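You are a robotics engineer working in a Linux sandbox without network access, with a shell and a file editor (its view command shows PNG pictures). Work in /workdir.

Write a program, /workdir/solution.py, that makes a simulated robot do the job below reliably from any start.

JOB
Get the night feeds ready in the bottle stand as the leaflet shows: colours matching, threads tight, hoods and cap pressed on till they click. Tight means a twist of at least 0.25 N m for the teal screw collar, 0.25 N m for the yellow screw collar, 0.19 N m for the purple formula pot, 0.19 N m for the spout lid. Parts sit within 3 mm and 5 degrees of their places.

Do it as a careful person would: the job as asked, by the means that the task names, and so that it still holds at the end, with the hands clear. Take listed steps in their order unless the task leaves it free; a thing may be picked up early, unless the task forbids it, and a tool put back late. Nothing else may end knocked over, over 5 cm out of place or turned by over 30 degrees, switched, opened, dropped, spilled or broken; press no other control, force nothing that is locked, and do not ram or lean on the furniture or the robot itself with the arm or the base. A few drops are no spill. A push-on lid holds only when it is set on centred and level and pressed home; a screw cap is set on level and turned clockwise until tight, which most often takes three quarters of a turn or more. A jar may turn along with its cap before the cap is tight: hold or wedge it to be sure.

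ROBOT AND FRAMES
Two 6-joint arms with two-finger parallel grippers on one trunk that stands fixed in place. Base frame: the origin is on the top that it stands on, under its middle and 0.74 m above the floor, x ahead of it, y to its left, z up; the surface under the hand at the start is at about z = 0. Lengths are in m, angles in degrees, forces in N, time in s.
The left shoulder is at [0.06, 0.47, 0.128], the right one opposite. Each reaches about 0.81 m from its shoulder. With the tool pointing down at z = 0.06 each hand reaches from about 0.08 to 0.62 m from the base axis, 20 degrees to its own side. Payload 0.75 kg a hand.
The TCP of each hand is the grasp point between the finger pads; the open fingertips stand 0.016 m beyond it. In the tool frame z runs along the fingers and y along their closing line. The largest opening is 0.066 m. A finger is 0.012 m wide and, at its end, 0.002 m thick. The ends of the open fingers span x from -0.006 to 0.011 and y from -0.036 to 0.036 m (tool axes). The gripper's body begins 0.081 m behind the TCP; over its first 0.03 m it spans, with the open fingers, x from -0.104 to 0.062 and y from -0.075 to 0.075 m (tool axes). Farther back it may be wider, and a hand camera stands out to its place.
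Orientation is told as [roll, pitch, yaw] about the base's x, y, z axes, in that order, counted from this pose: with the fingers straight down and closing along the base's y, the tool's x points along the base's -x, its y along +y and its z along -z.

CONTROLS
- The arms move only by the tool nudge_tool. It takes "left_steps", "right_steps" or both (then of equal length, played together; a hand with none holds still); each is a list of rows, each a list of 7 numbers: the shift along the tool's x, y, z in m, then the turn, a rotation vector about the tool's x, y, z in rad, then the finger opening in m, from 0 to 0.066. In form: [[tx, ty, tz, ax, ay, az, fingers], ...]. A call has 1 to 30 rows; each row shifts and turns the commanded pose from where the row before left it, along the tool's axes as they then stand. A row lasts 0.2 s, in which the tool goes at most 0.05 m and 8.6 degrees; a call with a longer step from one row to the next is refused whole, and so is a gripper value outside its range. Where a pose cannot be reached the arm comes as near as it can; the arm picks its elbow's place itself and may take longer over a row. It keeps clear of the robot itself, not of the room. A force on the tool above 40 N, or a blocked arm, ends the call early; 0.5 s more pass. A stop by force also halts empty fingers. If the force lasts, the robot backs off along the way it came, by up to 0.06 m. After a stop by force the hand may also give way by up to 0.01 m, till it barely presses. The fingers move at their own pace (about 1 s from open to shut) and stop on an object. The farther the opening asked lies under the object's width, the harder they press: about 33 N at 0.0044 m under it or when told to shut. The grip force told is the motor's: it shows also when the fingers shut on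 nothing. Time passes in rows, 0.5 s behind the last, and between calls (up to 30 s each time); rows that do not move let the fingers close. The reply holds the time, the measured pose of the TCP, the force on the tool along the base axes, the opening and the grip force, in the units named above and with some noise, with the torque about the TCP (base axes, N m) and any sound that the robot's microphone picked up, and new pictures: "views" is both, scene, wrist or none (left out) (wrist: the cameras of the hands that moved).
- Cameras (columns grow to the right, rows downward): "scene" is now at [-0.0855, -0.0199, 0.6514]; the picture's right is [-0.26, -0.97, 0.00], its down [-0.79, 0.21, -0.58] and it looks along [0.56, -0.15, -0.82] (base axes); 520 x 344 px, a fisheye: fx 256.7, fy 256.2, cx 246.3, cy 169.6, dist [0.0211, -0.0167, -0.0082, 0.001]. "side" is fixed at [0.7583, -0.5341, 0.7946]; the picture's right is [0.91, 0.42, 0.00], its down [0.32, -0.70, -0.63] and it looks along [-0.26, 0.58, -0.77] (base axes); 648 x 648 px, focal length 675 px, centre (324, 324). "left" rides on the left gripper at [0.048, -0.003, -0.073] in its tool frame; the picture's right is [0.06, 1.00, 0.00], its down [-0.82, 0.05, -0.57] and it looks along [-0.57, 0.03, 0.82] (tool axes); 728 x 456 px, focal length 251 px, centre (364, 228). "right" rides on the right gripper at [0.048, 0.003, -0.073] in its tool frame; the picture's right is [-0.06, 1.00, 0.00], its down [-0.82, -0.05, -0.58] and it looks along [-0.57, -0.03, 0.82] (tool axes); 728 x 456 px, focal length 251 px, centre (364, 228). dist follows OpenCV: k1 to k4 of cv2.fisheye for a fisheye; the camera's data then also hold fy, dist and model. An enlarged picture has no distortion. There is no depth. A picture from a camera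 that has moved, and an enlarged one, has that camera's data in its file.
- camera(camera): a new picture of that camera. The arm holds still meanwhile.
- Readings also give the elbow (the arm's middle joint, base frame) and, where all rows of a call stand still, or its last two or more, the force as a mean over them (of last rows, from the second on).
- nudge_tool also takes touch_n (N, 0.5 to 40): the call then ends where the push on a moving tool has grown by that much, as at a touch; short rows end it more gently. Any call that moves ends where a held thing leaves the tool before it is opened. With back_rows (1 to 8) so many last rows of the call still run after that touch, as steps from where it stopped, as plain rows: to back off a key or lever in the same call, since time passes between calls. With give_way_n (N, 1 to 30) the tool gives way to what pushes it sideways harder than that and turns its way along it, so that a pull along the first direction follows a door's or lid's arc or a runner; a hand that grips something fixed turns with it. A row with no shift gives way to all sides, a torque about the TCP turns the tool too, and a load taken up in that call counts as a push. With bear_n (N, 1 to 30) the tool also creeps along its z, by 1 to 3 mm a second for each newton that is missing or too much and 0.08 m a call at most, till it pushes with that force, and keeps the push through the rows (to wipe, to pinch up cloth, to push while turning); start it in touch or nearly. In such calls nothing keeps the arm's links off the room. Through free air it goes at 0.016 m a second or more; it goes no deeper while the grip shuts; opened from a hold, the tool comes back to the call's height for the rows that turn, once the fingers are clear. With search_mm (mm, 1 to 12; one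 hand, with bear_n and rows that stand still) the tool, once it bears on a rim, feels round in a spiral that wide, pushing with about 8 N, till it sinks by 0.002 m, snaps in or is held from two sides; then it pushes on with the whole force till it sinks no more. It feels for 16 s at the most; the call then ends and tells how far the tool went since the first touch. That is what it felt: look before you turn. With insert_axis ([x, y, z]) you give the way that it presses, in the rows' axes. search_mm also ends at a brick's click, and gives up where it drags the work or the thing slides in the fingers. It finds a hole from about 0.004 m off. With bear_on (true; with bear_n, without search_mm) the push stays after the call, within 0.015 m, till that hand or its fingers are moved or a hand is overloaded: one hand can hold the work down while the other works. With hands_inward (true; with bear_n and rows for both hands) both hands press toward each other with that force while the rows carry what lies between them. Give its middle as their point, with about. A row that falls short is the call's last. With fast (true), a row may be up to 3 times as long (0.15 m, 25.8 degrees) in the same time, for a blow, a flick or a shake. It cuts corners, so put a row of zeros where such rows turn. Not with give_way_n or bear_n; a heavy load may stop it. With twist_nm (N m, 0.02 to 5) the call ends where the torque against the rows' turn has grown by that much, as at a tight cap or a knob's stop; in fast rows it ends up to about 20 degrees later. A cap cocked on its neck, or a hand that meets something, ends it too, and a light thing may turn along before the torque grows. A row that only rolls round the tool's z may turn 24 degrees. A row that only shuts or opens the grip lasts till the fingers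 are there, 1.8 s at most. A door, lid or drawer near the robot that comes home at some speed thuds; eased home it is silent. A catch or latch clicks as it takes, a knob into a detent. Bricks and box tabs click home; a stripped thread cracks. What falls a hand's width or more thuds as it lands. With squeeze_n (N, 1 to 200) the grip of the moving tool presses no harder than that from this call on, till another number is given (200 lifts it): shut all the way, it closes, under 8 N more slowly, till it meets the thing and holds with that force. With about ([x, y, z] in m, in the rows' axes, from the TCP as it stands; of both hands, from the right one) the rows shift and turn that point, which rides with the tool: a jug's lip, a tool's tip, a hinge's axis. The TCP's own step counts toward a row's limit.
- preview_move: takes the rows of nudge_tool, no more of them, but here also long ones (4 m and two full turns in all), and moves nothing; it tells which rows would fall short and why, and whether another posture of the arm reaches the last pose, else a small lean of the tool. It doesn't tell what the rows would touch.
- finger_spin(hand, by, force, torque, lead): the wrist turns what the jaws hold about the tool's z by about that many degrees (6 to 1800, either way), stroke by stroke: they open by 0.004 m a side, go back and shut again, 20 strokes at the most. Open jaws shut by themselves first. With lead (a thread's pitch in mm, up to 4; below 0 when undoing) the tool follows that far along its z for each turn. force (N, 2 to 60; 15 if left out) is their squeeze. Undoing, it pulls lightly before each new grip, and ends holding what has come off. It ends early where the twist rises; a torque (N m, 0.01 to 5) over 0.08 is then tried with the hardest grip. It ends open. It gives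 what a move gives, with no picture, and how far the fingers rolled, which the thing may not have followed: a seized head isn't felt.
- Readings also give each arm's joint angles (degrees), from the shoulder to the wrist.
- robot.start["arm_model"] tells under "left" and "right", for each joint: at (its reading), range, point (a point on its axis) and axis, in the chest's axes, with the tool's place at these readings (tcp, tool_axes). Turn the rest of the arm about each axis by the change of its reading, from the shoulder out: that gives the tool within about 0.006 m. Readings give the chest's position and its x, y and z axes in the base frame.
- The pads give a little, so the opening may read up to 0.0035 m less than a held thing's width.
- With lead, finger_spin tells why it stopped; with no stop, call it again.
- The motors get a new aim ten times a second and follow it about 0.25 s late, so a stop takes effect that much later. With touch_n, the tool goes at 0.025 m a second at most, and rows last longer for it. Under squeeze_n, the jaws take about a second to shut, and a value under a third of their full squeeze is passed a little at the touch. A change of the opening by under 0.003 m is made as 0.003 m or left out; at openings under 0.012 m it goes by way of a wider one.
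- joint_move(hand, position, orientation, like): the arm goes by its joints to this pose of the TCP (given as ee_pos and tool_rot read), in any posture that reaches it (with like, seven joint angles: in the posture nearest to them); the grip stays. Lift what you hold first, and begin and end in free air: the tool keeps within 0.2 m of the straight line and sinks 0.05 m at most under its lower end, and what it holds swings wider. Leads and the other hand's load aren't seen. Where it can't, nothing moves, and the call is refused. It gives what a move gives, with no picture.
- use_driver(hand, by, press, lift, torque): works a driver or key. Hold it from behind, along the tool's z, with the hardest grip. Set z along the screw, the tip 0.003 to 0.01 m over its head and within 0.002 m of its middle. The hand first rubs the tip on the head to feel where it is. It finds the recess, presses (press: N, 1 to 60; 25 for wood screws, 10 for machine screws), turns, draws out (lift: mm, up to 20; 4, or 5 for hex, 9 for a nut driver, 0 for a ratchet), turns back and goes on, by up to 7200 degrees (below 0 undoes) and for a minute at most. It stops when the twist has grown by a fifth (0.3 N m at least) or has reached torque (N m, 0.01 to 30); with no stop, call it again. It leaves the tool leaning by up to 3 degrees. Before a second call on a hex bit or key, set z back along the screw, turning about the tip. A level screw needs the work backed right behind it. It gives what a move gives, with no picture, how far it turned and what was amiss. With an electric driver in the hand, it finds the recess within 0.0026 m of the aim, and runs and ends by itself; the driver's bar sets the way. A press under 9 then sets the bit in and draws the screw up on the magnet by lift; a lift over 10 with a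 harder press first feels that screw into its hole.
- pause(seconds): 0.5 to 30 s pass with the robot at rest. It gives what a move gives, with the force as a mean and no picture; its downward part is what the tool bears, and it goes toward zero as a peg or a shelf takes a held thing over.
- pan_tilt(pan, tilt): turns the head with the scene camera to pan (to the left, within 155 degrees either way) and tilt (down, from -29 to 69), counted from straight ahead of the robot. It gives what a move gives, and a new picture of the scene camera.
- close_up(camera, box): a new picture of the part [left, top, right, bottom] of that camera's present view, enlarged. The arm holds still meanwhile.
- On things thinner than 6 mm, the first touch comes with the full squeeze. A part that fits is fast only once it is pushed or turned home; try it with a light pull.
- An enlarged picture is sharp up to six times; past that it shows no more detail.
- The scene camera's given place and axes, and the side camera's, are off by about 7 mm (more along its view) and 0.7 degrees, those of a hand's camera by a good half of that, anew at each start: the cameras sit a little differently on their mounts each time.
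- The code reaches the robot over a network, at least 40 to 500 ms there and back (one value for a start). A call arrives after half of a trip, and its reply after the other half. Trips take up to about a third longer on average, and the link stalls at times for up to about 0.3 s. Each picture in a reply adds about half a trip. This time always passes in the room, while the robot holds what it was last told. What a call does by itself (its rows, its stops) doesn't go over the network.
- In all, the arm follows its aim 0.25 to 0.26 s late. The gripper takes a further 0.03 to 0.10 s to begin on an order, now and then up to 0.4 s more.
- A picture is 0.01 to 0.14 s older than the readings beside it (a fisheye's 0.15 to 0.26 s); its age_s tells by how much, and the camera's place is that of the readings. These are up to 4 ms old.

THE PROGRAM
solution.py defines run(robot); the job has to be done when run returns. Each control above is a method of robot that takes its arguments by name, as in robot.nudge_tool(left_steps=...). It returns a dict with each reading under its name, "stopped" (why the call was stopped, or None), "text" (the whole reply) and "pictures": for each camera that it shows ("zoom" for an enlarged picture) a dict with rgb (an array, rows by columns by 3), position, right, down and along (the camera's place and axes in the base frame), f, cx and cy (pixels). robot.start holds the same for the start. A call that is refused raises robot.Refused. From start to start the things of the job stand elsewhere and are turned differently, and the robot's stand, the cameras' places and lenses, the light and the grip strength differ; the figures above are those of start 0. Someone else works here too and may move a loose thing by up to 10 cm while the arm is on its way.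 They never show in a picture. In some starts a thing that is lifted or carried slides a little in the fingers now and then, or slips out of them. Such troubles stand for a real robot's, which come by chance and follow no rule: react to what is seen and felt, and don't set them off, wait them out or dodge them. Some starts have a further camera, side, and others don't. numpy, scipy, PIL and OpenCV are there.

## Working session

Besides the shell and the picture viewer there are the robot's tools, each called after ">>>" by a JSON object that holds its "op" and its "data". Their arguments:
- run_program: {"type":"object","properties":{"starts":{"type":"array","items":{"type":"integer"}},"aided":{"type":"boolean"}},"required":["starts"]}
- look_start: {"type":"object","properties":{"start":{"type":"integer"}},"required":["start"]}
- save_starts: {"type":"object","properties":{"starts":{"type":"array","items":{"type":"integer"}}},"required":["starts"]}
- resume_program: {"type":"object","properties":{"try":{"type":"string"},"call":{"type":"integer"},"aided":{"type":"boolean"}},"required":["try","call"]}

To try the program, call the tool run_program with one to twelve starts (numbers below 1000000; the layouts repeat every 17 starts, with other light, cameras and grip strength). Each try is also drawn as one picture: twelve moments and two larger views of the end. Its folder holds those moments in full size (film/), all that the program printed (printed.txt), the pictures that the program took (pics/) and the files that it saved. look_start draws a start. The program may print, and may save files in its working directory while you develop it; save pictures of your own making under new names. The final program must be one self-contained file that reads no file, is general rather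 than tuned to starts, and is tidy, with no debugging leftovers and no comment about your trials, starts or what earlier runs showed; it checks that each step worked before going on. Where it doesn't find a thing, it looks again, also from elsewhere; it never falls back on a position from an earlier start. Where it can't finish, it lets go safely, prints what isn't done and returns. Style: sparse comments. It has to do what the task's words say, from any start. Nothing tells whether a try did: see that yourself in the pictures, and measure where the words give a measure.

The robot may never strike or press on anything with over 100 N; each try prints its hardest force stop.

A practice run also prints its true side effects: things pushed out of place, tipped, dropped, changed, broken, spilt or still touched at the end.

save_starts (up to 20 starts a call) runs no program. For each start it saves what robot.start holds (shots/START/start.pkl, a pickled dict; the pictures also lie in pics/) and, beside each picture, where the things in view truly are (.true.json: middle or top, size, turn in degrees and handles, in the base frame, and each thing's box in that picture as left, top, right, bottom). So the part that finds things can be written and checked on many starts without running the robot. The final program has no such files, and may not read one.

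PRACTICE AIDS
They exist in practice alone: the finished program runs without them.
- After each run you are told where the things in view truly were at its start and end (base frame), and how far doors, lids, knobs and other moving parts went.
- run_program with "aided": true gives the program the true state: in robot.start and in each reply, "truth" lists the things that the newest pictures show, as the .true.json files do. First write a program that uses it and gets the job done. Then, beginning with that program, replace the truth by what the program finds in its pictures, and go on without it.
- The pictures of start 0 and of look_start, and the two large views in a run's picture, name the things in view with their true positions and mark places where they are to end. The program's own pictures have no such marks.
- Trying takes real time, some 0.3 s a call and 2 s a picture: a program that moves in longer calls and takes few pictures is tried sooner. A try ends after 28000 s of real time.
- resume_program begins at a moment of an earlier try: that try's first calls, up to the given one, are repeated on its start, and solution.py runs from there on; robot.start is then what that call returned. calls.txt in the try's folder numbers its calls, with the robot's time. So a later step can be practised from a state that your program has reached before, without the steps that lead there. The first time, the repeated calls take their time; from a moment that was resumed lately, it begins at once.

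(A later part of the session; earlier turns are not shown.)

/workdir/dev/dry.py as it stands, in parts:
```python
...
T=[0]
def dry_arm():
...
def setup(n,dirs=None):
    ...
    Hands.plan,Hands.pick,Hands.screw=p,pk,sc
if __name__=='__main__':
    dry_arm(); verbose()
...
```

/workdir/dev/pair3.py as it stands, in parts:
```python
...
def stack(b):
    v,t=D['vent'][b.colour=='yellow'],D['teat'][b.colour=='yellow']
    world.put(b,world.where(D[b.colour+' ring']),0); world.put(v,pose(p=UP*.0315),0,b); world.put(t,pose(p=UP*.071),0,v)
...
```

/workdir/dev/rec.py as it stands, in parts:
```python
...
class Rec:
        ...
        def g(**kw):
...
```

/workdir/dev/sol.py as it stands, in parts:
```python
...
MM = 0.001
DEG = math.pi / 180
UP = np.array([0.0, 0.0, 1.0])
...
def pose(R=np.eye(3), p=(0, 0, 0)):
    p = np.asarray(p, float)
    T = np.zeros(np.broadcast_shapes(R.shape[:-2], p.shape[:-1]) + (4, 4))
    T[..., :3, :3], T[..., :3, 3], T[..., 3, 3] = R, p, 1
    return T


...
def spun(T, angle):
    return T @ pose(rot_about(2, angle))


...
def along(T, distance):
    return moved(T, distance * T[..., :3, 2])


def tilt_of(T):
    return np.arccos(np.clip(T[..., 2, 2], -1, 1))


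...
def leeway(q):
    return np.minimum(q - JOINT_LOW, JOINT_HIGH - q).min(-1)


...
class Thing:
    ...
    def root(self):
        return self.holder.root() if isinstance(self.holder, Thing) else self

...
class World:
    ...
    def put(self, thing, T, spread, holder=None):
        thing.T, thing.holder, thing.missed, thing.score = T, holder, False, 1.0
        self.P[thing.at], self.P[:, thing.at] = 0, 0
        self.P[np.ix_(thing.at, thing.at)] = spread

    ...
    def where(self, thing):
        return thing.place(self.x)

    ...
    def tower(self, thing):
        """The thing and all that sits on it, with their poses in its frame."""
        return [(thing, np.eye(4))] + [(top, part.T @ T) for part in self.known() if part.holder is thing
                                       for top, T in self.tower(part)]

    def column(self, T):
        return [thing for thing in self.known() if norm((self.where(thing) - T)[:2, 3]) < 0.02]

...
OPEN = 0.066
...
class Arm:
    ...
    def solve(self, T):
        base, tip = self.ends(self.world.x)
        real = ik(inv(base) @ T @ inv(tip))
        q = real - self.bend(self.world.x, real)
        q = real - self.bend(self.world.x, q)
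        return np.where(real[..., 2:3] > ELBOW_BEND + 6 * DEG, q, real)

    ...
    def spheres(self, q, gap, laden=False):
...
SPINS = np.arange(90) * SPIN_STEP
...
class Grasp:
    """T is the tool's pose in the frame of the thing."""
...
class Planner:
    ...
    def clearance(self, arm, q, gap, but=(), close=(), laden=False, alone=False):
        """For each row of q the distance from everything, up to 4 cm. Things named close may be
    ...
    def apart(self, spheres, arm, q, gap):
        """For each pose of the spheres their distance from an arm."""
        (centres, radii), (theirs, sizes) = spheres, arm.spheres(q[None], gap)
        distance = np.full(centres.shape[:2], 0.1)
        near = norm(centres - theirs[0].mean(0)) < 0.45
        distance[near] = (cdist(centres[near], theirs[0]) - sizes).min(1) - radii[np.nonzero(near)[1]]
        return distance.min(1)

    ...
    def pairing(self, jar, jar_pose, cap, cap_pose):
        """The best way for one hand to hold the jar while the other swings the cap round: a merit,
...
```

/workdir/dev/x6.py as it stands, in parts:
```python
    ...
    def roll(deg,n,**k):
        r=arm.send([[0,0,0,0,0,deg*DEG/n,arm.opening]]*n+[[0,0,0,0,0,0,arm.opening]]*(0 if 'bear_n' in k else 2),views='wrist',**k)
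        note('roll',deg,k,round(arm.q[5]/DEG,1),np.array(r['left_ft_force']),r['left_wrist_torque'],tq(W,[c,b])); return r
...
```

>>> {"op": "run_program", "data": {"starts": [112,113,114,115,116,117,118,119,120,121]}}

```text
start 112: the program ran to its end; ended at 2532 s after 1205 calls; force stops 0; side effects: none; picture: runs/040_start112/film.png
truly, at the start (base frame, m): bottle stand middle [0.508, 0.05, 0.018], turned 90.0 degrees; teal feeding bottle middle [0.457, -0.345, 0.054], turned 91.0 degrees; vent tube middle [0.463, -0.16, 0.015], turned 171.0 degrees; silicone teat middle [0.534, -0.263, 0.024], turned 1.0 degrees; yellow feeding bottle middle [0.369, -0.212, 0.05], turned -11.0 degrees; vent tube middle [0.595, -0.147, 0.015], turned 144.0 degrees; silicone teat middle [0.532, -0.183, 0.024], turned 1.0 degrees; pink formula pot middle [0.574, -0.342, 0.025], turned 91.0 degrees; teal screw collar middle [0.602, 0.252, 0.014], turned 2.0 degrees; teal bottle hood middle [0.446, 0.247, 0.031], turned 2.0 degrees; yellow screw collar middle [0.599, 0.331, 0.014], turned 2.0 degrees; yellow bottle hood middle [0.444, 0.327, 0.031], turned 2.0 degrees; purple formula pot middle [0.449, 0.407, 0.029], turned 92.0 degrees; spout lid middle [0.558, 0.41, 0.023], turned 92.0 degrees; spout cap middle [0.523, 0.289, 0.012], turned 2.0 degrees; night feed leaflet middle [0.179, 0.028, 0.133], turned 89.0 degrees
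truly, at the end (base frame, m): bottle stand middle [0.508, 0.05, 0.018], turned 90.0 degrees; teal feeding bottle middle [0.508, -0.036, 0.062], turned -22.0 degrees; vent tube middle [0.642, 0.004, 0.036], turned 96.0 degrees; silicone teat middle [0.666, 0.071, 0.011], turned 2.0 degrees; yellow feeding bottle middle [0.508, 0.136, 0.062], turned 105.0 degrees; vent tube middle [0.508, 0.136, 0.084], turned 162.0 degrees; silicone teat middle [0.508, 0.137, 0.134], turned -176.0 degrees; pink formula pot middle [0.508, 0.051, 0.033], turned 139.0 degrees; teal screw collar middle [0.602, 0.252, 0.014], turned 2.0 degrees; teal bottle hood middle [0.446, 0.247, 0.031], turned 2.0 degrees; yellow screw collar middle [0.508, 0.136, 0.109], turned 114.0 degrees; yellow bottle hood middle [0.508, 0.136, 0.138], turned 38.0 degrees; purple formula pot middle [0.508, 0.051, 0.071], turned 18.0 degrees; spout lid middle [0.508, 0.051, 0.107], turned 28.0 degrees; spout cap middle [0.508, 0.051, 0.124], turned 62.0 degrees; green toddler t-shirt middle [0.501, -0.52, 0.022], its own corners (two of the hem, then the upper outer ends) [[0.455, -0.464, 0.016], [0.487, -0.467, 0.001], [0.472, -0.523, 0.001], [0.604, -0.466, 0.001]], the middle of its top edge [0.516, -0.554, 0.004], 23% lying open
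Dropped yellow bottle; looking again.
Dropped teal bottle; looking again.
The blue vent is not where it was; looking again.
The blue vent cannot be gripped where it lies; looking again.
The blue vent is not where it was; looking again.
The blue vent cannot be gripped where it lies; looking again.
The blue vent cannot be gripped where it lies; looking again.
The blue vent cannot be gripped where it lies; looking again.
The fingers did not close on the teal bottle; looking again.
The fingers did not close on the teal bottle; looking again.
The fingers did not close on the teal bottle; looking again.
Not done: vent for the teal bottle, teat for the teal bottle, collar for the teal bottle, hood for the teal bottle.

start 113: the program ran to its end; ended at 2963 s after 1435 calls; force stops 0; side effects: feed teal bottle on the floor; feed vent on the floor; picture: runs/040_start113/film.png
truly, at the start (base frame, m): bottle stand middle [0.508, 0.05, 0.018], turned 90.0 degrees; teal feeding bottle middle [0.45, -0.31, 0.054], turned 90.0 degrees; vent tube middle [0.599, -0.246, 0.017], turned 96.0 degrees; silicone teat middle [0.528, -0.23, 0.024], turned 0.0 degrees; yellow feeding bottle middle [0.446, -0.17, 0.054], turned -82.0 degrees; vent tube middle [0.616, -0.084, 0.018], turned -149.0 degrees; silicone teat middle [0.528, -0.15, 0.024], turned 0.0 degrees; pink formula pot middle [0.567, -0.31, 0.025], turned 90.0 degrees; teal screw collar middle [0.606, 0.25, 0.014], turned 0.0 degrees; teal bottle hood middle [0.45, 0.25, 0.031], turned 0.0 degrees; yellow screw collar middle [0.606, 0.33, 0.014], turned 0.0 degrees; yellow bottle hood middle [0.45, 0.33, 0.031], turned 0.0 degrees; purple formula pot middle [0.458, 0.41, 0.029], turned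 90.0 degrees; spout lid middle [0.567, 0.41, 0.023], turned 90.0 degrees; spout cap middle [0.528, 0.29, 0.012], turned 0.0 degrees; night feed leaflet middle [0.169, 0.072, 0.133], turned 88.0 degrees
truly, at the end (base frame, m): bottle stand middle [0.508, 0.05, 0.018], turned 90.0 degrees; teal feeding bottle middle [1.272, -0.76, -0.713], turned 72.0 degrees; vent tube middle [0.638, 0.091, -0.726], turned 48.0 degrees; silicone teat middle [0.508, 0.135, 0.134], turned 95.0 degrees; yellow feeding bottle middle [0.508, 0.136, 0.062], turned 20.0 degrees; vent tube middle [0.508, 0.136, 0.084], turned 69.0 degrees; silicone teat middle [0.616, 0.073, 0.011], turned -87.0 degrees; pink formula pot middle [0.508, 0.051, 0.033], turned -169.0 degrees; teal screw collar middle [0.606, 0.25, 0.014], turned 0.0 degrees; teal bottle hood middle [0.45, 0.25, 0.031], turned 0.0 degrees; yellow screw collar middle [0.508, 0.136, 0.109], turned -26.0 degrees; yellow bottle hood middle [0.508, 0.136, 0.138], turned 40.0 degrees; purple formula pot middle [0.508, 0.051, 0.071], turned 104.0 degrees; spout lid middle [0.508, 0.051, 0.107], turned 99.0 degrees; spout cap middle [0.508, 0.051, 0.124], turned 63.0 degrees; green toddler t-shirt middle [0.501, -0.52, 0.022], its own corners (two of the hem, then the upper outer ends) [[0.455, -0.464, 0.016], [0.487, -0.467, 0.001], [0.472, -0.523, 0.001], [0.604, -0.466, 0.001]], the middle of its top edge [0.516, -0.554, 0.004], 23% lying open
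Dropped yellow bottle; looking again.
Dropped teal bottle; looking again.
The teal bottle is not where it was; looking again.
The teal bottle is not where it was; looking again.
The teal bottle is not where it was; looking again.
The teal bottle is not where it was; looking again.
The teal bottle is not where it was; looking again.
The teal bottle is not where it was; looking again.
The teal bottle is not where it was; looking again.
The teal bottle is not where it was; looking again.
The teal bottle is not where it was; looking again.
The teal bottle is not where it was; looking again.
The teal bottle is not where it was; looking again.
Not done: teat for the teal bottle, collar for the teal bottle, ring for the teal bottle, hood for the teal bottle.

start 114: the program ran to its end; ended at 2543 s after 1358 calls; force stops 0; side effects: none; picture: runs/040_start114/film.png
truly, at the start (base frame, m): bottle stand middle [0.508, 0.05, 0.018], turned 90.0 degrees; teal feeding bottle middle [0.427, -0.321, 0.054], turned 93.0 degrees; vent tube middle [0.523, -0.152, 0.018], turned -103.0 degrees; silicone teat middle [0.501, -0.238, 0.024], turned 3.0 degrees; yellow feeding bottle middle [0.409, -0.07, 0.05], turned -146.0 degrees; vent tube middle [0.597, -0.238, 0.017], turned -25.0 degrees; silicone teat middle [0.617, -0.055, 0.02], turned -50.0 degrees; pink formula pot middle [0.544, -0.316, 0.025], turned 93.0 degrees; teal screw collar middle [0.584, 0.256, 0.014], turned 1.0 degrees; teal bottle hood middle [0.428, 0.254, 0.031], turned 1.0 degrees; yellow screw collar middle [0.583, 0.336, 0.014], turned 1.0 degrees; yellow bottle hood middle [0.427, 0.334, 0.031], turned 1.0 degrees; purple formula pot middle [0.434, 0.414, 0.029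], turned 91.0 degrees; spout lid middle [0.543, 0.415, 0.023], turned 91.0 degrees; spout cap middle [0.505, 0.295, 0.012], turned 1.0 degrees; night feed leaflet middle [0.174, 0.093, 0.133], turned 85.0 degrees
truly, at the end (base frame, m): bottle stand middle [0.508, 0.05, 0.018], turned 90.0 degrees; teal feeding bottle middle [0.507, -0.035, 0.062], turned 23.0 degrees; vent tube middle [0.507, -0.035, 0.084], turned 98.0 degrees; silicone teat middle [0.507, -0.035, 0.134], turned -79.0 degrees; yellow feeding bottle middle [0.509, 0.135, 0.062], turned -121.0 degrees; vent tube middle [0.509, 0.136, 0.084], turned -176.0 degrees; silicone teat middle [0.51, 0.135, 0.134], turned -9.0 degrees; pink formula pot middle [0.508, 0.05, 0.033], turned 179.0 degrees; teal screw collar middle [0.507, -0.035, 0.109], turned -163.0 degrees; teal bottle hood middle [0.507, -0.035, 0.138], turned -71.0 degrees; yellow screw collar middle [0.509, 0.135, 0.109], turned -24.0 degrees; yellow bottle hood middle [0.509, 0.135, 0.138], turned -51.0 degrees; purple formula pot middle [0.508, 0.05, 0.071], turned 73.0 degrees; spout lid middle [0.508, 0.05, 0.107], turned 80.0 degrees; spout cap middle [0.508, 0.05, 0.124], turned -53.0 degrees; green toddler t-shirt middle [0.501, -0.52, 0.022], its own corners (two of the hem, then the upper outer ends) [[0.455, -0.464, 0.016], [0.487, -0.467, 0.001], [0.472, -0.523, 0.001], [0.604, -0.466, 0.001]], the middle of its top edge [0.516, -0.554, 0.004], 23% lying open
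Dropped yellow bottle; looking again.
Dropped teal bottle; looking again.
The right arm stopped in row 9 (right hand): the held thing left the tool; looking again.
The night feeds are ready.

start 115: the program ran to its end; ended at 2327 s after 1328 calls; force stops 0; side effects: none; picture: runs/040_start115/film.png
truly, at the start (base frame, m): bottle stand middle [0.511, 0.052, 0.018], turned 87.0 degrees; teal feeding bottle middle [0.453, -0.341, 0.054], turned 90.0 degrees; vent tube middle [0.462, -0.168, 0.017], turned 64.0 degrees; silicone teat middle [0.531, -0.261, 0.024], turned 0.0 degrees; yellow feeding bottle middle [0.444, -0.265, 0.054], turned -21.0 degrees; vent tube middle [0.609, -0.091, 0.014], turned -159.0 degrees; silicone teat middle [0.531, -0.181, 0.024], turned 0.0 degrees; pink formula pot middle [0.57, -0.341, 0.025], turned 90.0 degrees; teal screw collar middle [0.602, 0.254, 0.014], turned 0.0 degrees; teal bottle hood middle [0.446, 0.253, 0.031], turned 0.0 degrees; yellow screw collar middle [0.602, 0.334, 0.014], turned 0.0 degrees; yellow bottle hood middle [0.446, 0.333, 0.031], turned 0.0 degrees; purple formula pot middle [0.453, 0.413, 0.029], turned 90.0 degrees; spout lid middle [0.562, 0.413, 0.023], turned 90.0 degrees; spout cap middle [0.524, 0.293, 0.012], turned 0.0 degrees; night feed leaflet middle [0.172, -0.04, 0.133], turned 86.0 degrees
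truly, at the end (base frame, m): bottle stand middle [0.511, 0.052, 0.018], turned 87.0 degrees; teal feeding bottle middle [0.506, -0.032, 0.062], turned 97.0 degrees; vent tube middle [0.506, -0.032, 0.084], turned 92.0 degrees; silicone teat middle [0.506, -0.033, 0.134], turned -12.0 degrees; yellow feeding bottle middle [0.516, 0.139, 0.062], turned -92.0 degrees; vent tube middle [0.516, 0.139, 0.084], turned -118.0 degrees; silicone teat middle [0.515, 0.139, 0.134], turned -171.0 degrees; pink formula pot middle [0.511, 0.053, 0.033], turned -152.0 degrees; teal screw collar middle [0.506, -0.032, 0.109], turned -60.0 degrees; teal bottle hood middle [0.506, -0.032, 0.138], turned -73.0 degrees; yellow screw collar middle [0.516, 0.139, 0.109], turned 110.0 degrees; yellow bottle hood middle [0.516, 0.139, 0.138], turned -53.0 degrees; purple formula pot middle [0.511, 0.053, 0.071], turned 82.0 degrees; spout lid middle [0.511, 0.053, 0.107], turned 93.0 degrees; spout cap middle [0.511, 0.053, 0.124], turned -56.0 degrees; green toddler t-shirt middle [0.501, -0.52, 0.022], its own corners (two of the hem, then the upper outer ends) [[0.455, -0.464, 0.016], [0.487, -0.467, 0.001], [0.472, -0.523, 0.001], [0.604, -0.466, 0.001]], the middle of its top edge [0.516, -0.554, 0.004], 23% lying open
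The yellow bottle is not where it was; looking again.
Dropped yellow bottle; looking again.
Dropped teal bottle; looking again.
The night feeds are ready.

start 116: the program ran to its end; ended at 2601 s after 1401 calls; force stops 0; side effects: none; picture: runs/040_start116/film.png
truly, at the start (base frame, m): bottle stand middle [0.508, 0.05, 0.018], turned 90.0 degrees; teal feeding bottle middle [0.45, -0.31, 0.054], turned 90.0 degrees; vent tube middle [0.448, -0.129, 0.017], turned -65.0 degrees; silicone teat middle [0.528, -0.23, 0.024], turned 0.0 degrees; yellow feeding bottle middle [0.455, -0.239, 0.054], turned -84.0 degrees; vent tube middle [0.612, -0.215, 0.018], turned 40.0 degrees; silicone teat middle [0.512, -0.136, 0.024], turned 91.0 degrees; pink formula pot middle [0.567, -0.31, 0.025], turned 90.0 degrees; teal screw collar middle [0.585, 0.246, 0.014], turned 0.0 degrees; teal bottle hood middle [0.429, 0.245, 0.031], turned 0.0 degrees; yellow screw collar middle [0.585, 0.326, 0.014], turned 0.0 degrees; yellow bottle hood middle [0.429, 0.325, 0.031], turned 0.0 degrees; purple formula pot middle [0.437, 0.405, 0.029], turned 90.0 degrees; spout lid middle [0.546, 0.406, 0.023], turned 90.0 degrees; spout cap middle [0.507, 0.286, 0.012], turned 0.0 degrees; night feed leaflet middle [0.173, -0.039, 0.133], turned 88.0 degrees
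truly, at the end (base frame, m): bottle stand middle [0.508, 0.05, 0.018], turned 90.0 degrees; teal feeding bottle middle [0.508, -0.035, 0.062], turned 73.0 degrees; vent tube middle [0.508, -0.035, 0.084], turned 137.0 degrees; silicone teat middle [0.352, 0.127, 0.011], turned 139.0 degrees; yellow feeding bottle middle [0.509, 0.134, 0.062], turned 145.0 degrees; vent tube middle [0.402, 0.163, 0.036], turned 12.0 degrees; silicone teat middle [0.508, -0.035, 0.134], turned 95.0 degrees; pink formula pot middle [0.507, 0.05, 0.033], turned 176.0 degrees; teal screw collar middle [0.508, -0.035, 0.109], turned -57.0 degrees; teal bottle hood middle [0.508, -0.035, 0.138], turned -109.0 degrees; yellow screw collar middle [0.585, 0.326, 0.014], turned 0.0 degrees; yellow bottle hood middle [0.429, 0.325, 0.031], turned 0.0 degrees; purple formula pot middle [0.507, 0.05, 0.071], turned 106.0 degrees; spout lid middle [0.507, 0.05, 0.107], turned 84.0 degrees; spout cap middle [0.507, 0.05, 0.124], turned -24.0 degrees; green toddler t-shirt middle [0.501, -0.52, 0.022], its own corners (two of the hem, then the upper outer ends) [[0.455, -0.464, 0.016], [0.487, -0.467, 0.001], [0.472, -0.523, 0.001], [0.604, -0.466, 0.001]], the middle of its top edge [0.516, -0.554, 0.004], 23% lying open
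Dropped teal bottle; looking again.
Dropped yellow bottle; looking again.
The blue vent is not where it was; looking again.
The blue vent is not where it was; looking again.
The blue vent is not where it was; looking again.
The blue vent is not where it was; looking again.
The fingers did not close on the blue vent; looking again.
The blue vent is not where it was; looking again.
The fingers did not close on the yellow bottle; looking again.
Dropped pink base pot; looking again.
The fingers did not close on the yellow bottle; looking again.
Not done: vent for the yellow bottle, teat for the yellow bottle, collar for the yellow bottle, hood for the yellow bottle.

start 117: the program ran to its end; ended at 2991 s after 1466 calls; force stops 0; side effects: none; picture: runs/040_start117/film.png
truly, at the start (base frame, m): bottle stand middle [0.529, 0.058, 0.018], turned 90.0 degrees; teal feeding bottle middle [0.432, -0.312, 0.054], turned 82.0 degrees; vent tube middle [0.598, -0.254, 0.045], turned -8.0 degrees; silicone teat middle [0.52, -0.243, 0.024], turned -8.0 degrees; yellow feeding bottle middle [0.443, -0.232, 0.054], turned 122.0 degrees; vent tube middle [0.609, -0.174, 0.045], turned -8.0 degrees; silicone teat middle [0.469, -0.144, 0.024], turned -69.0 degrees; pink formula pot middle [0.548, -0.328, 0.025], turned 82.0 degrees; teal screw collar middle [0.604, 0.264, 0.014], turned 3.0 degrees; teal bottle hood middle [0.448, 0.256, 0.031], turned 3.0 degrees; yellow screw collar middle [0.6, 0.344, 0.014], turned 3.0 degrees; yellow bottle hood middle [0.444, 0.336, 0.031], turned 3.0 degrees; purple formula pot middle [0.448, 0.416, 0.029], turned 93.0 degrees; spout lid middle [0.557, 0.422, 0.023], turned 93.0 degrees; spout cap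 middle [0.524, 0.3, 0.012], turned 3.0 degrees; night feed leaflet middle [0.182, -0.045, 0.133], turned 96.0 degrees
truly, at the end (base frame, m): bottle stand middle [0.528, 0.057, 0.018], turned 90.0 degrees; teal feeding bottle middle [0.529, -0.028, 0.062], turned 138.0 degrees; vent tube middle [0.527, 0.143, 0.084], turned 5.0 degrees; silicone teat middle [0.528, 0.143, 0.134], turned -57.0 degrees; yellow feeding bottle middle [0.527, 0.143, 0.062], turned -1.0 degrees; vent tube middle [0.529, -0.027, 0.085], turned -21.0 degrees; silicone teat middle [0.659, 0.008, 0.011], turned -59.0 degrees; pink formula pot middle [0.528, 0.058, 0.033], turned -180.0 degrees; teal screw collar middle [0.604, 0.264, 0.014], turned 3.0 degrees; teal bottle hood middle [0.448, 0.256, 0.031], turned 3.0 degrees; yellow screw collar middle [0.527, 0.143, 0.109], turned -124.0 degrees; yellow bottle hood middle [0.527, 0.143, 0.138], turned 49.0 degrees; purple formula pot middle [0.528, 0.058, 0.071], turned 83.0 degrees; spout lid middle [0.528, 0.058, 0.107], turned 99.0 degrees; spout cap middle [0.528, 0.058, 0.124], turned 63.0 degrees; green toddler t-shirt middle [0.501, -0.52, 0.022], its own corners (two of the hem, then the upper outer ends) [[0.455, -0.464, 0.016], [0.487, -0.467, 0.001], [0.472, -0.523, 0.001], [0.604, -0.466, 0.001]], the middle of its top edge [0.516, -0.554, 0.004], 23% lying open
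The cream teat is not where it was; looking again.
Dropped yellow bottle; looking again.
Dropped teal bottle; looking again.
The teal bottle is not where it was; looking again.
The teal bottle cannot be gripped where it lies; looking again.
The teal bottle cannot be gripped where it lies; looking again.
The cream teat is not where it was; looking again.
The blue vent is not where it was; looking again.
The cream teat cannot be gripped where it lies; looking again.
The cream teat cannot be gripped where it lies; looking again.
The cream teat cannot be gripped where it lies; looking again.
The cream teat cannot be gripped where it lies; looking again.
Not done: teat for the teal bottle, collar for the teal bottle, hood for the teal bottle.

start 118: the program ran to its end; ended at 3205 s after 1435 calls; force stops 0; side effects: none; picture: runs/040_start118/film.png
truly, at the start (base frame, m): bottle stand middle [0.509, 0.102, 0.018], turned 87.0 degrees; teal feeding bottle middle [0.45, -0.26, 0.054], turned 90.0 degrees; vent tube middle [0.464, -0.089, 0.018], turned -91.0 degrees; silicone teat middle [0.528, -0.18, 0.024], turned 0.0 degrees; yellow feeding bottle middle [0.37, -0.174, 0.05], turned 98.0 degrees; vent tube middle [0.603, -0.038, 0.018], turned 134.0 degrees; silicone teat middle [0.528, -0.1, 0.024], turned 0.0 degrees; pink formula pot middle [0.567, -0.26, 0.025], turned 90.0 degrees; teal screw collar middle [0.593, 0.314, 0.014], turned 4.0 degrees; teal bottle hood middle [0.438, 0.303, 0.031], turned 4.0 degrees; yellow screw collar middle [0.588, 0.394, 0.014], turned 4.0 degrees; yellow bottle hood middle [0.432, 0.383, 0.031], turned 4.0 degrees; purple formula pot middle [0.435, 0.463, 0.029], turned 94.0 degrees;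 spout lid middle [0.544, 0.471, 0.023], turned 94.0 degrees; spout cap middle [0.513, 0.348, 0.012], turned 4.0 degrees; night feed leaflet middle [0.186, 0.076, 0.133], turned 86.0 degrees
truly, at the end (base frame, m): bottle stand middle [0.509, 0.102, 0.018], turned 87.0 degrees; teal feeding bottle middle [0.505, 0.018, 0.062], turned 124.0 degrees; vent tube middle [0.505, 0.018, 0.084], turned 101.0 degrees; silicone teat middle [0.647, 0.203, 0.012], turned 96.0 degrees; yellow feeding bottle middle [0.581, 0.197, 0.042], turned 41.0 degrees; vent tube middle [0.602, 0.199, 0.032], turned 90.0 degrees; silicone teat middle [0.504, 0.018, 0.134], turned 21.0 degrees; pink formula pot middle [0.369, 0.094, 0.021], turned 135.0 degrees; teal screw collar middle [0.505, 0.018, 0.109], turned -29.0 degrees; teal bottle hood middle [0.505, 0.018, 0.138], turned -71.0 degrees; yellow screw collar middle [0.588, 0.394, 0.014], turned 4.0 degrees; yellow bottle hood middle [0.432, 0.383, 0.031], turned 4.0 degrees; purple formula pot middle [0.369, 0.094, 0.059], turned 66.0 degrees; spout lid middle [0.369, 0.094, 0.095], turned 48.0 degrees; spout cap middle [0.513, 0.348, 0.012], turned 4.0 degrees; night feed leaflet middle [0.186, 0.076, 0.133], turned 86.0 degrees
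Dropped yellow bottle; looking again.
The yellow bottle is not where it was; looking again.
The yellow bottle is not where it was; looking again.
The yellow bottle is not where it was; looking again.
The yellow bottle is not where it was; looking again.
The yellow bottle is not where it was; looking again.
The yellow bottle is not where it was; looking again.
The yellow bottle is not where it was; looking again.
The yellow bottle is not where it was; looking again.
The yellow bottle is not where it was; looking again.
The yellow bottle is not where it was; looking again.
The yellow bottle is not where it was; looking again.
Dropped teal bottle; looking again.
Traceback (most recent call last):
  File "solution.py", line 2194, in run
    try: main(REC)
         ~~~~^^^^^
  File "solution.py", line 2244, in main
    _main(robot)
    ~~~~~^^^^^^^
  File "solution.py", line 2213, in main
    job.work(); job.report()
    ~~~~~~~~^^
  File "solution.py", line 2071, in work
    self.do(*step)
    ~~~~~~~^^^^^^^
  File "solution.py", line 2201, in do2
    try: do(s,*step)
         ~~^^^^^^^^^
  File "solution.py", line 2223, in do3
    if REC.t>LIMIT: raise RuntimeError('too long')
                    ^^^^^^^^^^^^^^^^^^^^^^^^^^^^^^
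RuntimeError: too long

start 119: the program ran to its end; ended at 2340 s after 1323 calls; force stops 0; side effects: none; picture: runs/040_start119/film.png
truly, at the start (base frame, m): bottle stand middle [0.509, 0.038, 0.018], turned 88.0 degrees; teal feeding bottle middle [0.453, -0.326, 0.054], turned 90.0 degrees; vent tube middle [0.609, -0.247, 0.045], turned 0.0 degrees; silicone teat middle [0.531, -0.247, 0.024], turned 0.0 degrees; yellow feeding bottle middle [0.369, -0.22, 0.05], turned -65.0 degrees; vent tube middle [0.627, -0.145, 0.021], turned 16.0 degrees; silicone teat middle [0.458, -0.191, 0.024], turned -10.0 degrees; pink formula pot middle [0.57, -0.327, 0.025], turned 90.0 degrees; teal screw collar middle [0.606, 0.25, 0.014], turned 0.0 degrees; teal bottle hood middle [0.45, 0.25, 0.031], turned 0.0 degrees; yellow screw collar middle [0.606, 0.33, 0.014], turned 0.0 degrees; yellow bottle hood middle [0.45, 0.33, 0.031], turned 0.0 degrees; purple formula pot middle [0.458, 0.41, 0.029], turned 90.0 degrees; spout lid middle [0.567, 0.41, 0.023], turned 90.0 degrees; spout cap middle [0.528, 0.29, 0.012], turned 0.0 degrees; night feed leaflet middle [0.177, 0.04, 0.133], turned 87.0 degrees
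truly, at the end (base frame, m): bottle stand middle [0.509, 0.038, 0.018], turned 88.0 degrees; teal feeding bottle middle [0.506, -0.047, 0.062], turned -177.0 degrees; vent tube middle [0.505, -0.047, 0.084], turned 92.0 degrees; silicone teat middle [0.506, -0.047, 0.134], turned 85.0 degrees; yellow feeding bottle middle [0.512, 0.123, 0.062], turned -44.0 degrees; vent tube middle [0.512, 0.123, 0.084], turned 165.0 degrees; silicone teat middle [0.512, 0.123, 0.134], turned 102.0 degrees; pink formula pot middle [0.509, 0.038, 0.033], turned 161.0 degrees; teal screw collar middle [0.506, -0.047, 0.109], turned 20.0 degrees; teal bottle hood middle [0.506, -0.047, 0.138], turned -73.0 degrees; yellow screw collar middle [0.512, 0.123, 0.109], turned -28.0 degrees; yellow bottle hood middle [0.512, 0.123, 0.138], turned -56.0 degrees; purple formula pot middle [0.509, 0.038, 0.071], turned 82.0 degrees; spout lid middle [0.509, 0.038, 0.107], turned 91.0 degrees; spout cap middle [0.509, 0.038, 0.124], turned -11.0 degrees; green toddler t-shirt middle [0.501, -0.52, 0.022], its own corners (two of the hem, then the upper outer ends) [[0.455, -0.464, 0.016], [0.487, -0.467, 0.001], [0.472, -0.523, 0.001], [0.604, -0.466, 0.001]], the middle of its top edge [0.516, -0.554, 0.004], 23% lying open
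Dropped yellow bottle; looking again.
The yellow bottle is not where it was; looking again.
Dropped teal bottle; looking again.
The night feeds are ready.

start 120: the program ran to its end; ended at 2238 s after 1247 calls; force stops 0; side effects: none; picture: runs/040_start120/film.png
truly, at the start (base frame, m): bottle stand middle [0.508, 0.05, 0.018], turned 90.0 degrees; teal feeding bottle middle [0.45, -0.31, 0.054], turned 90.0 degrees; vent tube middle [0.606, -0.23, 0.045], turned 0.0 degrees; silicone teat middle [0.528, -0.23, 0.024], turned 0.0 degrees; yellow feeding bottle middle [0.373, -0.228, 0.05], turned -98.0 degrees; vent tube middle [0.579, -0.161, 0.017], turned -166.0 degrees; silicone teat middle [0.505, -0.149, 0.024], turned 64.0 degrees; pink formula pot middle [0.567, -0.31, 0.025], turned 90.0 degrees; teal screw collar middle [0.579, 0.247, 0.014], turned 0.0 degrees; teal bottle hood middle [0.423, 0.248, 0.031], turned 0.0 degrees; yellow screw collar middle [0.58, 0.327, 0.014], turned 0.0 degrees; yellow bottle hood middle [0.424, 0.328, 0.031], turned 0.0 degrees; purple formula pot middle [0.432, 0.408, 0.029], turned 90.0 degrees; spout lid middle [0.541, 0.407, 0.023], turned 90.0 degrees; spout cap middle [0.501, 0.288, 0.012], turned 0.0 degrees; green toddler t-shirt middle [0.501, -0.52, 0.022], its own corners (two of the hem, then the upper outer ends) [[0.455, -0.464, 0.016], [0.487, -0.467, 0.001], [0.472, -0.523, 0.001], [0.604, -0.466, 0.001]], the middle of its top edge [0.516, -0.554, 0.004], 23% lying open
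truly, at the end (base frame, m): bottle stand middle [0.508, 0.05, 0.018], turned 90.0 degrees; teal feeding bottle middle [0.508, -0.035, 0.062], turned 120.0 degrees; vent tube middle [0.508, -0.035, 0.084], turned 33.0 degrees; silicone teat middle [0.339, 0.177, 0.011], turned -164.0 degrees; yellow feeding bottle middle [0.508, 0.136, 0.062], turned 98.0 degrees; vent tube middle [0.367, 0.137, 0.041], turned 126.0 degrees; silicone teat middle [0.508, -0.036, 0.134], turned 79.0 degrees; pink formula pot middle [0.508, 0.049, 0.033], turned 162.0 degrees; teal screw collar middle [0.508, -0.035, 0.109], turned -53.0 degrees; teal bottle hood middle [0.508, -0.035, 0.138], turned -65.0 degrees; yellow screw collar middle [0.58, 0.327, 0.014], turned 0.0 degrees; yellow bottle hood middle [0.424, 0.328, 0.031], turned 0.0 degrees; purple formula pot middle [0.508, 0.049, 0.071], turned 63.0 degrees; spout lid middle [0.508, 0.049, 0.107], turned 52.0 degrees; spout cap middle [0.508, 0.049, 0.124], turned -21.0 degrees; green toddler t-shirt middle [0.501, -0.52, 0.022], its own corners (two of the hem, then the upper outer ends) [[0.455, -0.464, 0.016], [0.487, -0.467, 0.001], [0.472, -0.523, 0.001], [0.604, -0.466, 0.001]], the middle of its top edge [0.516, -0.554, 0.004], 23% lying open
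The yellow bottle is not where it was; looking again.
The left arm stopped in row 19 (left hand): the held thing left the tool; looking again.
The cream teat is not where it was; looking again.
The blue vent is not where it was; looking again.
The fingers did not close on the blue vent; looking again.
The fingers did not close on the blue vent; looking again.
The blue vent is not where it was; looking again.
The blue vent is not where it was; looking again.
Dropped teal bottle; looking again.
The white lid does not sit on the purple top pot; looking again.
Not done: vent for the yellow bottle, teat for the yellow bottle, collar for the yellow bottle, hood for the yellow bottle.

start 121: the program ran to its end; ended at 3057 s after 1413 calls; force stops 0; side effects: none; picture: runs/040_start121/film.png
truly, at the start (base frame, m): bottle stand middle [0.508, 0.05, 0.018], turned 90.0 degrees; teal feeding bottle middle [0.45, -0.31, 0.054], turned 90.0 degrees; vent tube middle [0.631, -0.182, 0.015], turned 79.0 degrees; silicone teat middle [0.528, -0.23, 0.024], turned 0.0 degrees; yellow feeding bottle middle [0.437, -0.204, 0.054], turned -104.0 degrees; vent tube middle [0.435, -0.122, 0.02], turned 72.0 degrees; silicone teat middle [0.528, -0.15, 0.024], turned 0.0 degrees; pink formula pot middle [0.567, -0.31, 0.025], turned 90.0 degrees; teal screw collar middle [0.606, 0.255, 0.014], turned 1.0 degrees; teal bottle hood middle [0.45, 0.251, 0.031], turned 1.0 degrees; yellow screw collar middle [0.604, 0.335, 0.014], turned 1.0 degrees; yellow bottle hood middle [0.448, 0.331, 0.031], turned 1.0 degrees; purple formula pot middle [0.454, 0.411, 0.029], turned 91.0 degrees; spout lid middle [0.563, 0.414, 0.023], turned 91.0 degrees;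 spout cap middle [0.527, 0.293, 0.012], turned 1.0 degrees; night feed leaflet middle [0.173, -0.006, 0.133], turned 91.0 degrees
truly, at the end (base frame, m): bottle stand middle [0.508, 0.05, 0.018], turned 90.0 degrees; teal feeding bottle middle [0.507, -0.036, 0.062], turned 72.0 degrees; vent tube middle [0.594, 0.122, 0.032], turned 100.0 degrees; silicone teat middle [0.64, 0.117, 0.011], turned 77.0 degrees; yellow feeding bottle middle [0.574, 0.124, 0.043], turned -75.0 degrees; vent tube middle [0.507, -0.035, 0.084], turned 154.0 degrees; silicone teat middle [0.507, -0.036, 0.134], turned 7.0 degrees; pink formula pot middle [0.353, 0.026, 0.021], turned 130.0 degrees; teal screw collar middle [0.507, -0.036, 0.109], turned -42.0 degrees; teal bottle hood middle [0.507, -0.036, 0.138], turned -73.0 degrees; yellow screw collar middle [0.604, 0.335, 0.014], turned 1.0 degrees; yellow bottle hood middle [0.448, 0.331, 0.031], turned 1.0 degrees; purple formula pot middle [0.353, 0.026, 0.059], turned 61.0 degrees; spout lid middle [0.353, 0.026, 0.095], turned 41.0 degrees; spout cap middle [0.527, 0.293, 0.012], turned 1.0 degrees; night feed leaflet middle [0.173, -0.006, 0.133], turned 91.0 degrees
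Dropped teal bottle; looking again.
The blue vent does not sit on the teal bottle; looking again.
Dropped yellow bottle; looking again.
The yellow bottle is not where it was; looking again.
The yellow bottle is not where it was; looking again.
The yellow bottle is not where it was; looking again.
The yellow bottle is not where it was; looking again.
The yellow bottle is not where it was; looking again.
The yellow bottle is not where it was; looking again.
The yellow bottle is not where it was; looking again.
The yellow bottle is not where it was; looking again.
The yellow bottle is not where it was; looking again.
The yellow bottle is not where it was; looking again.
The yellow bottle is not where it was; looking again.
The pink base pot cannot be gripped where it lies; looking again.
The pink base pot cannot be gripped where it lies; looking again.
The pink base pot cannot be gripped where it lies; looking again.
The pink base pot cannot be gripped where it lies; looking again.
The pink base pot cannot be gripped where it lies; looking again.
The pink base pot cannot be gripped where it lies; looking again.
Traceback (most recent call last):
  File "solution.py", line 2194, in run
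    try: main(REC)
         ~~~~^^^^^
  File "solution.py", line 2244, in main
    _main(robot)
    ~~~~~^^^^^^^
  File "solution.py", line 2213, in main
    job.work(); job.report()
    ~~~~~~~~^^
  File "solution.py", line 2071, in work
    self.do(*step)
    ~~~~~~~^^^^^^^
  File "solution.py", line 2201, in do2
    try: do(s,*step)
         ~~^^^^^^^^^
  File "solution.py", line 2223, in do3
    if REC.t>LIMIT: raise RuntimeError('too long')
                    ^^^^^^^^^^^^^^^^^^^^^^^^^^^^^^
RuntimeError: too long
```

```bash
cd /workdir/dev
cp -r ../src ../src_ctx10; grep -h MEM ../runs/040_start114/notes.txt | tail -1
cat > inring.py <<'E'
from dry import *
def scene(n):
    job,H,D=setup(n); w=job.world; Z=np.zeros((6,6))
    for i,c in enumerate(('teal','yellow')):
        b=D[c+' bottle']; w.put(b,w.where(D[c+' ring']),Z); b.seat=D[c+' ring']
        for t,s in ((D['vent'][i],b),(D['teat'][i],D['vent'][i])): w.put(t,pose(p=UP*t.rest),Z,s); t.seat=s
    return job,H,D
if __name__=='__main__':
  dry_arm()
  for n in map(int,sys.argv[1:]):
    for c in ('teal','yellow'):
        job,H,D=scene(n); w=job.world; cap,jar=D[c+' collar'],D[c+' bottle']; w.put(cap,pose(p=UP*cap.rest),np.zeros((6,6)),jar)
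        r=H.planner.pairing(jar,w.where(jar),cap,w.where(cap))
        print(n,c,(w.where(jar)[:2,3]/MM).round(),np.round(r[0]),[(x[0].hand,round(180-tilt_of(x[1].T)/DEG),round(x[1].T[2,3]/MM),round(x[2]/DEG)) for x in r[1:3] if x],round(r[3]/DEG),end='  |  ')
    print()
E
time python inring.py $(seq 0 16)
```

```text
1358 2541.9 MEM 196 cpu 414
0 teal [506. -47.] 27.0 [('right', 50, 52, 104), ('left', 50, 19, 304)] 40  |  0 yellow [512. 123.] 22.0 [('right', 50, 52, 68), ('left', 35, 20, 276)] 32  |  
1 teal [508. -35.] 27.0 [('right', 50, 52, 100), ('left', 50, 19, 300)] 36  |  1 yellow [508. 135.] -inf [] 0  |  
2 teal [508. -35.] 27.0 [('right', 50, 52, 100), ('left', 50, 19, 300)] 36  |  2 yellow [508. 135.] -inf [] 0  |  
3 teal [512. -34.] 29.0 [('right', 60, 50, 80), ('left', 40, 20, 312)] 36  |  3 yellow [506. 136.] -inf [] 0  |  
4 teal [529. -43.] 27.0 [('right', 60, 50, 72), ('left', 45, 19, 320)] 44  |  4 yellow [537. 127.] -inf [] 0  |  
5 teal [543. -44.] 26.0 [('right', 60, 50, 72), ('left', 45, 19, 320)] 36  |  5 yellow [523. 124.] 28.0 [('right', 60, 50, 60), ('left', 35, 20, 288)] 36  |  
6 teal [524. -44.] 22.0 [('left', 50, 52, 292), ('right', 50, 19, 108)] 32  |  6 yellow [506. 126.] 23.0 [('right', 50, 52, 68), ('left', 40, 20, 272)] 32  |  
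7 teal [508. -35.] 27.0 [('right', 50, 52, 100), ('left', 50, 19, 300)] 36  |  7 yellow [508. 135.] -inf [] 0  |  
8 teal [515. -37.] 24.0 [('right', 50, 52, 88), ('left', 50, 19, 296)] 32  |  8 yellow [517. 133.] -inf [] 0  |  
9 teal [503. -30.] 31.0 [('right', 60, 50, 84), ('left', 40, 20, 324)] 56  |  9 yellow [523. 138.] -inf [] 0  |  
10 teal [508. -35.] 27.0 [('right', 50, 52, 100), ('left', 50, 19, 300)] 36  |  10 yellow [508. 135.] -inf [] 0  |  
11 teal [508. -35.] 27.0 [('right', 50, 52, 100), ('left', 50, 19, 300)] 36  |  11 yellow [508. 135.] -inf [] 0  |  
12 teal [508. -35.] 27.0 [('right', 50, 52, 100), ('left', 50, 19, 300)] 36  |  12 yellow [508. 135.] -inf [] 0  |  
13 teal [507. -33.] 31.0 [('right', 60, 50, 84), ('left', 40, 20, 316)] 44  |  13 yellow [515. 137.] -inf [] 0  |  
14 teal [508. -35.] 27.0 [('right', 50, 52, 100), ('left', 50, 19, 300)] 36  |  14 yellow [508. 135.] -inf [] 0  |  
15 teal [529. -27.] 29.0 [('right', 60, 50, 84), ('left', 40, 20, 316)] 36  |  15 yellow [529. 143.] -inf [] 0  |  
16 teal [505.  17.] 35.0 [('right', 70, 48, 88), ('left', 50, 19, 344)] 88  |  16 yellow [513. 187.] -inf [] 0  |  
real	0m17.143s
user	0m17.092s
sys	0m0.120s
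```

```bash
cd /workdir/dev && cat > in2.py <<'E'
from inring import *
dry_arm()
def room(H,arm,thing,T,g,backs=(0,.03,.06)):
    w=H.world; tower=[p for p,_ in w.tower(thing.root())]; tools=spun(T,SPINS)@g.T
    q=arm.solve(np.stack([along(tools,-b) for b in backs])); slack=leeway(q).min(0); out=np.full(len(SPINS),-99.); fit=np.nonzero(slack>0)[0]
    if len(fit): out[fit]=H.planner.clearance(arm,q[:,fit].reshape(-1,6),g.opening,tower,w.column(T),alone=True).reshape(len(q),-1).min(0)/MM
    return out,q[0]
for n in map(int,sys.argv[1:]):
  for c in ('teal','yellow'):
    job,H,D=scene(n); w=job.world; cap,jar=D[c+' collar'],D[c+' bottle']; w.put(cap,pose(p=UP*cap.home),np.zeros((6,6)),jar)
    print('==',n,c)
    for a,b in (H.arms,H.arms[::-1]):
        body=[((low,ang),)+room(H,a,jar,w.where(jar),Grasp(low*MM,54*MM,ang*DEG,0)) for low in (28,36,47,58) for ang in (30,40,50,60,70,80,90)]
        top=[(ang,)+room(H,b,cap,w.where(cap),Grasp(3*MM,55.4*MM,ang*DEG,0)) for ang in range(20,91,10)]
        res=[]
        for gb,rb,qb in body:
            ib=np.nonzero(rb>2)[0]
            for gt,rt,qt in top:
                it=np.nonzero(rt>2)[0]
                if not len(ib) or not len(it): continue
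                hand=b.spheres(qt[it],OPEN); M=np.full((90,90),-99.)
                for i in ib: M[i,it]=np.minimum(np.minimum(rb[i],rt[it]),H.planner.apart(hand,a,qb[i],OPEN)/MM-5)
                for axis,name in ((1,'top turns'),(0,'body turns')):
                    W=np.min([np.roll(M,k,axis) for k in range(7)],0); i,j=np.unravel_index(W.argmax(),W.shape); res.append((round(W.max(),1),name,gb,int(i*4),gt,int(j*4)))
        for name in ('top turns','body turns'): print('  body',a.hand,*[(float(r[0]),)+r[1:] for r in sorted([r for r in res if r[1]==name],reverse=True)[:2]])
E
time python in2.py 1 4 15 16
```

```text
== 1 teal
  body left (10.1, 'top turns', (28, 60), 324, 40, 108) (10.0, 'top turns', (28, 60), 324, 50, 112)
  body left (7.3, 'body turns', (36, 50), 308, 50, 112) (7.1, 'body turns', (36, 50), 308, 40, 108)
  body right (19.9, 'top turns', (36, 70), 112, 50, 304) (19.9, 'top turns', (36, 70), 112, 40, 296)
  body right (19.9, 'body turns', (36, 70), 112, 50, 280) (19.9, 'body turns', (36, 70), 112, 40, 272)
== 1 yellow
  body left (2.6, 'top turns', (58, 90), 256, 60, 76) (2.6, 'top turns', (58, 80), 240, 60, 76)
  body left (15.8, 'body turns', (28, 60), 272, 60, 72) (14.1, 'body turns', (36, 60), 268, 60, 76)
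  body right (1.9, 'top turns', (58, 60), 76, 30, 268) (1.6, 'top turns', (58, 60), 76, 40, 264)
  body right (-99.0, 'body turns', (58, 60), 0, 90, 0) (-99.0, 'body turns', (58, 60), 0, 80, 0)
== 4 teal
  body left (10.5, 'top turns', (28, 50), 284, 70, 112) (10.5, 'top turns', (28, 50), 284, 50, 108)
  body left (7.3, 'body turns', (36, 50), 304, 50, 108) (7.0, 'body turns', (36, 50), 304, 70, 112)
  body right (18.5, 'top turns', (36, 70), 88, 50, 300) (16.6, 'top turns', (28, 60), 92, 50, 300)
  body right (17.6, 'body turns', (36, 70), 92, 50, 276) (17.2, 'body turns', (36, 70), 92, 60, 284)
== 4 yellow
  body left (-99.0, 'top turns', (58, 80), 0, 60, 0) (-99.0, 'top turns', (58, 70), 0, 60, 0)
  body left (13.7, 'body turns', (28, 60), 268, 60, 64) (11.8, 'body turns', (36, 60), 268, 60, 64)
  body right (-1.3, 'top turns', (58, 60), 56, 30, 280) (-1.5, 'top turns', (58, 60), 56, 40, 276)
  body right (-99.0, 'body turns', (58, 60), 0, 90, 0) (-99.0, 'body turns', (58, 60), 0, 80, 0)
== 15 teal
  body left (9.0, 'top turns', (28, 50), 288, 60, 108) (8.9, 'top turns', (28, 60), 324, 50, 104)
  body left (6.1, 'body turns', (36, 50), 308, 60, 108) (6.1, 'body turns', (36, 50), 308, 50, 104)
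  body right (19.9, 'top turns', (36, 70), 104, 50, 304) (19.4, 'top turns', (36, 70), 100, 40, 304)
  body right (19.9, 'body turns', (36, 70), 104, 50, 280) (19.9, 'body turns', (36, 70), 104, 40, 280)
== 15 yellow
  body left
  body left
  body right
  body right
== 16 teal
  body left (10.3, 'top turns', (28, 50), 284, 60, 108) (9.9, 'top turns', (28, 50), 284, 70, 108)
  body left (6.8, 'body turns', (36, 50), 304, 60, 108) (6.7, 'body turns', (36, 50), 304, 50, 104)
  body right (19.9, 'top turns', (36, 70), 108, 50, 304) (19.9, 'top turns', (36, 70), 108, 40, 292)
  body right (19.9, 'body turns', (36, 70), 108, 50, 280) (19.9, 'body turns', (36, 70), 108, 40, 268)
== 16 yellow
  body left
  body left
  body right
  body right
real	0m38.467s
user	0m38.518s
sys	0m0.080s
```

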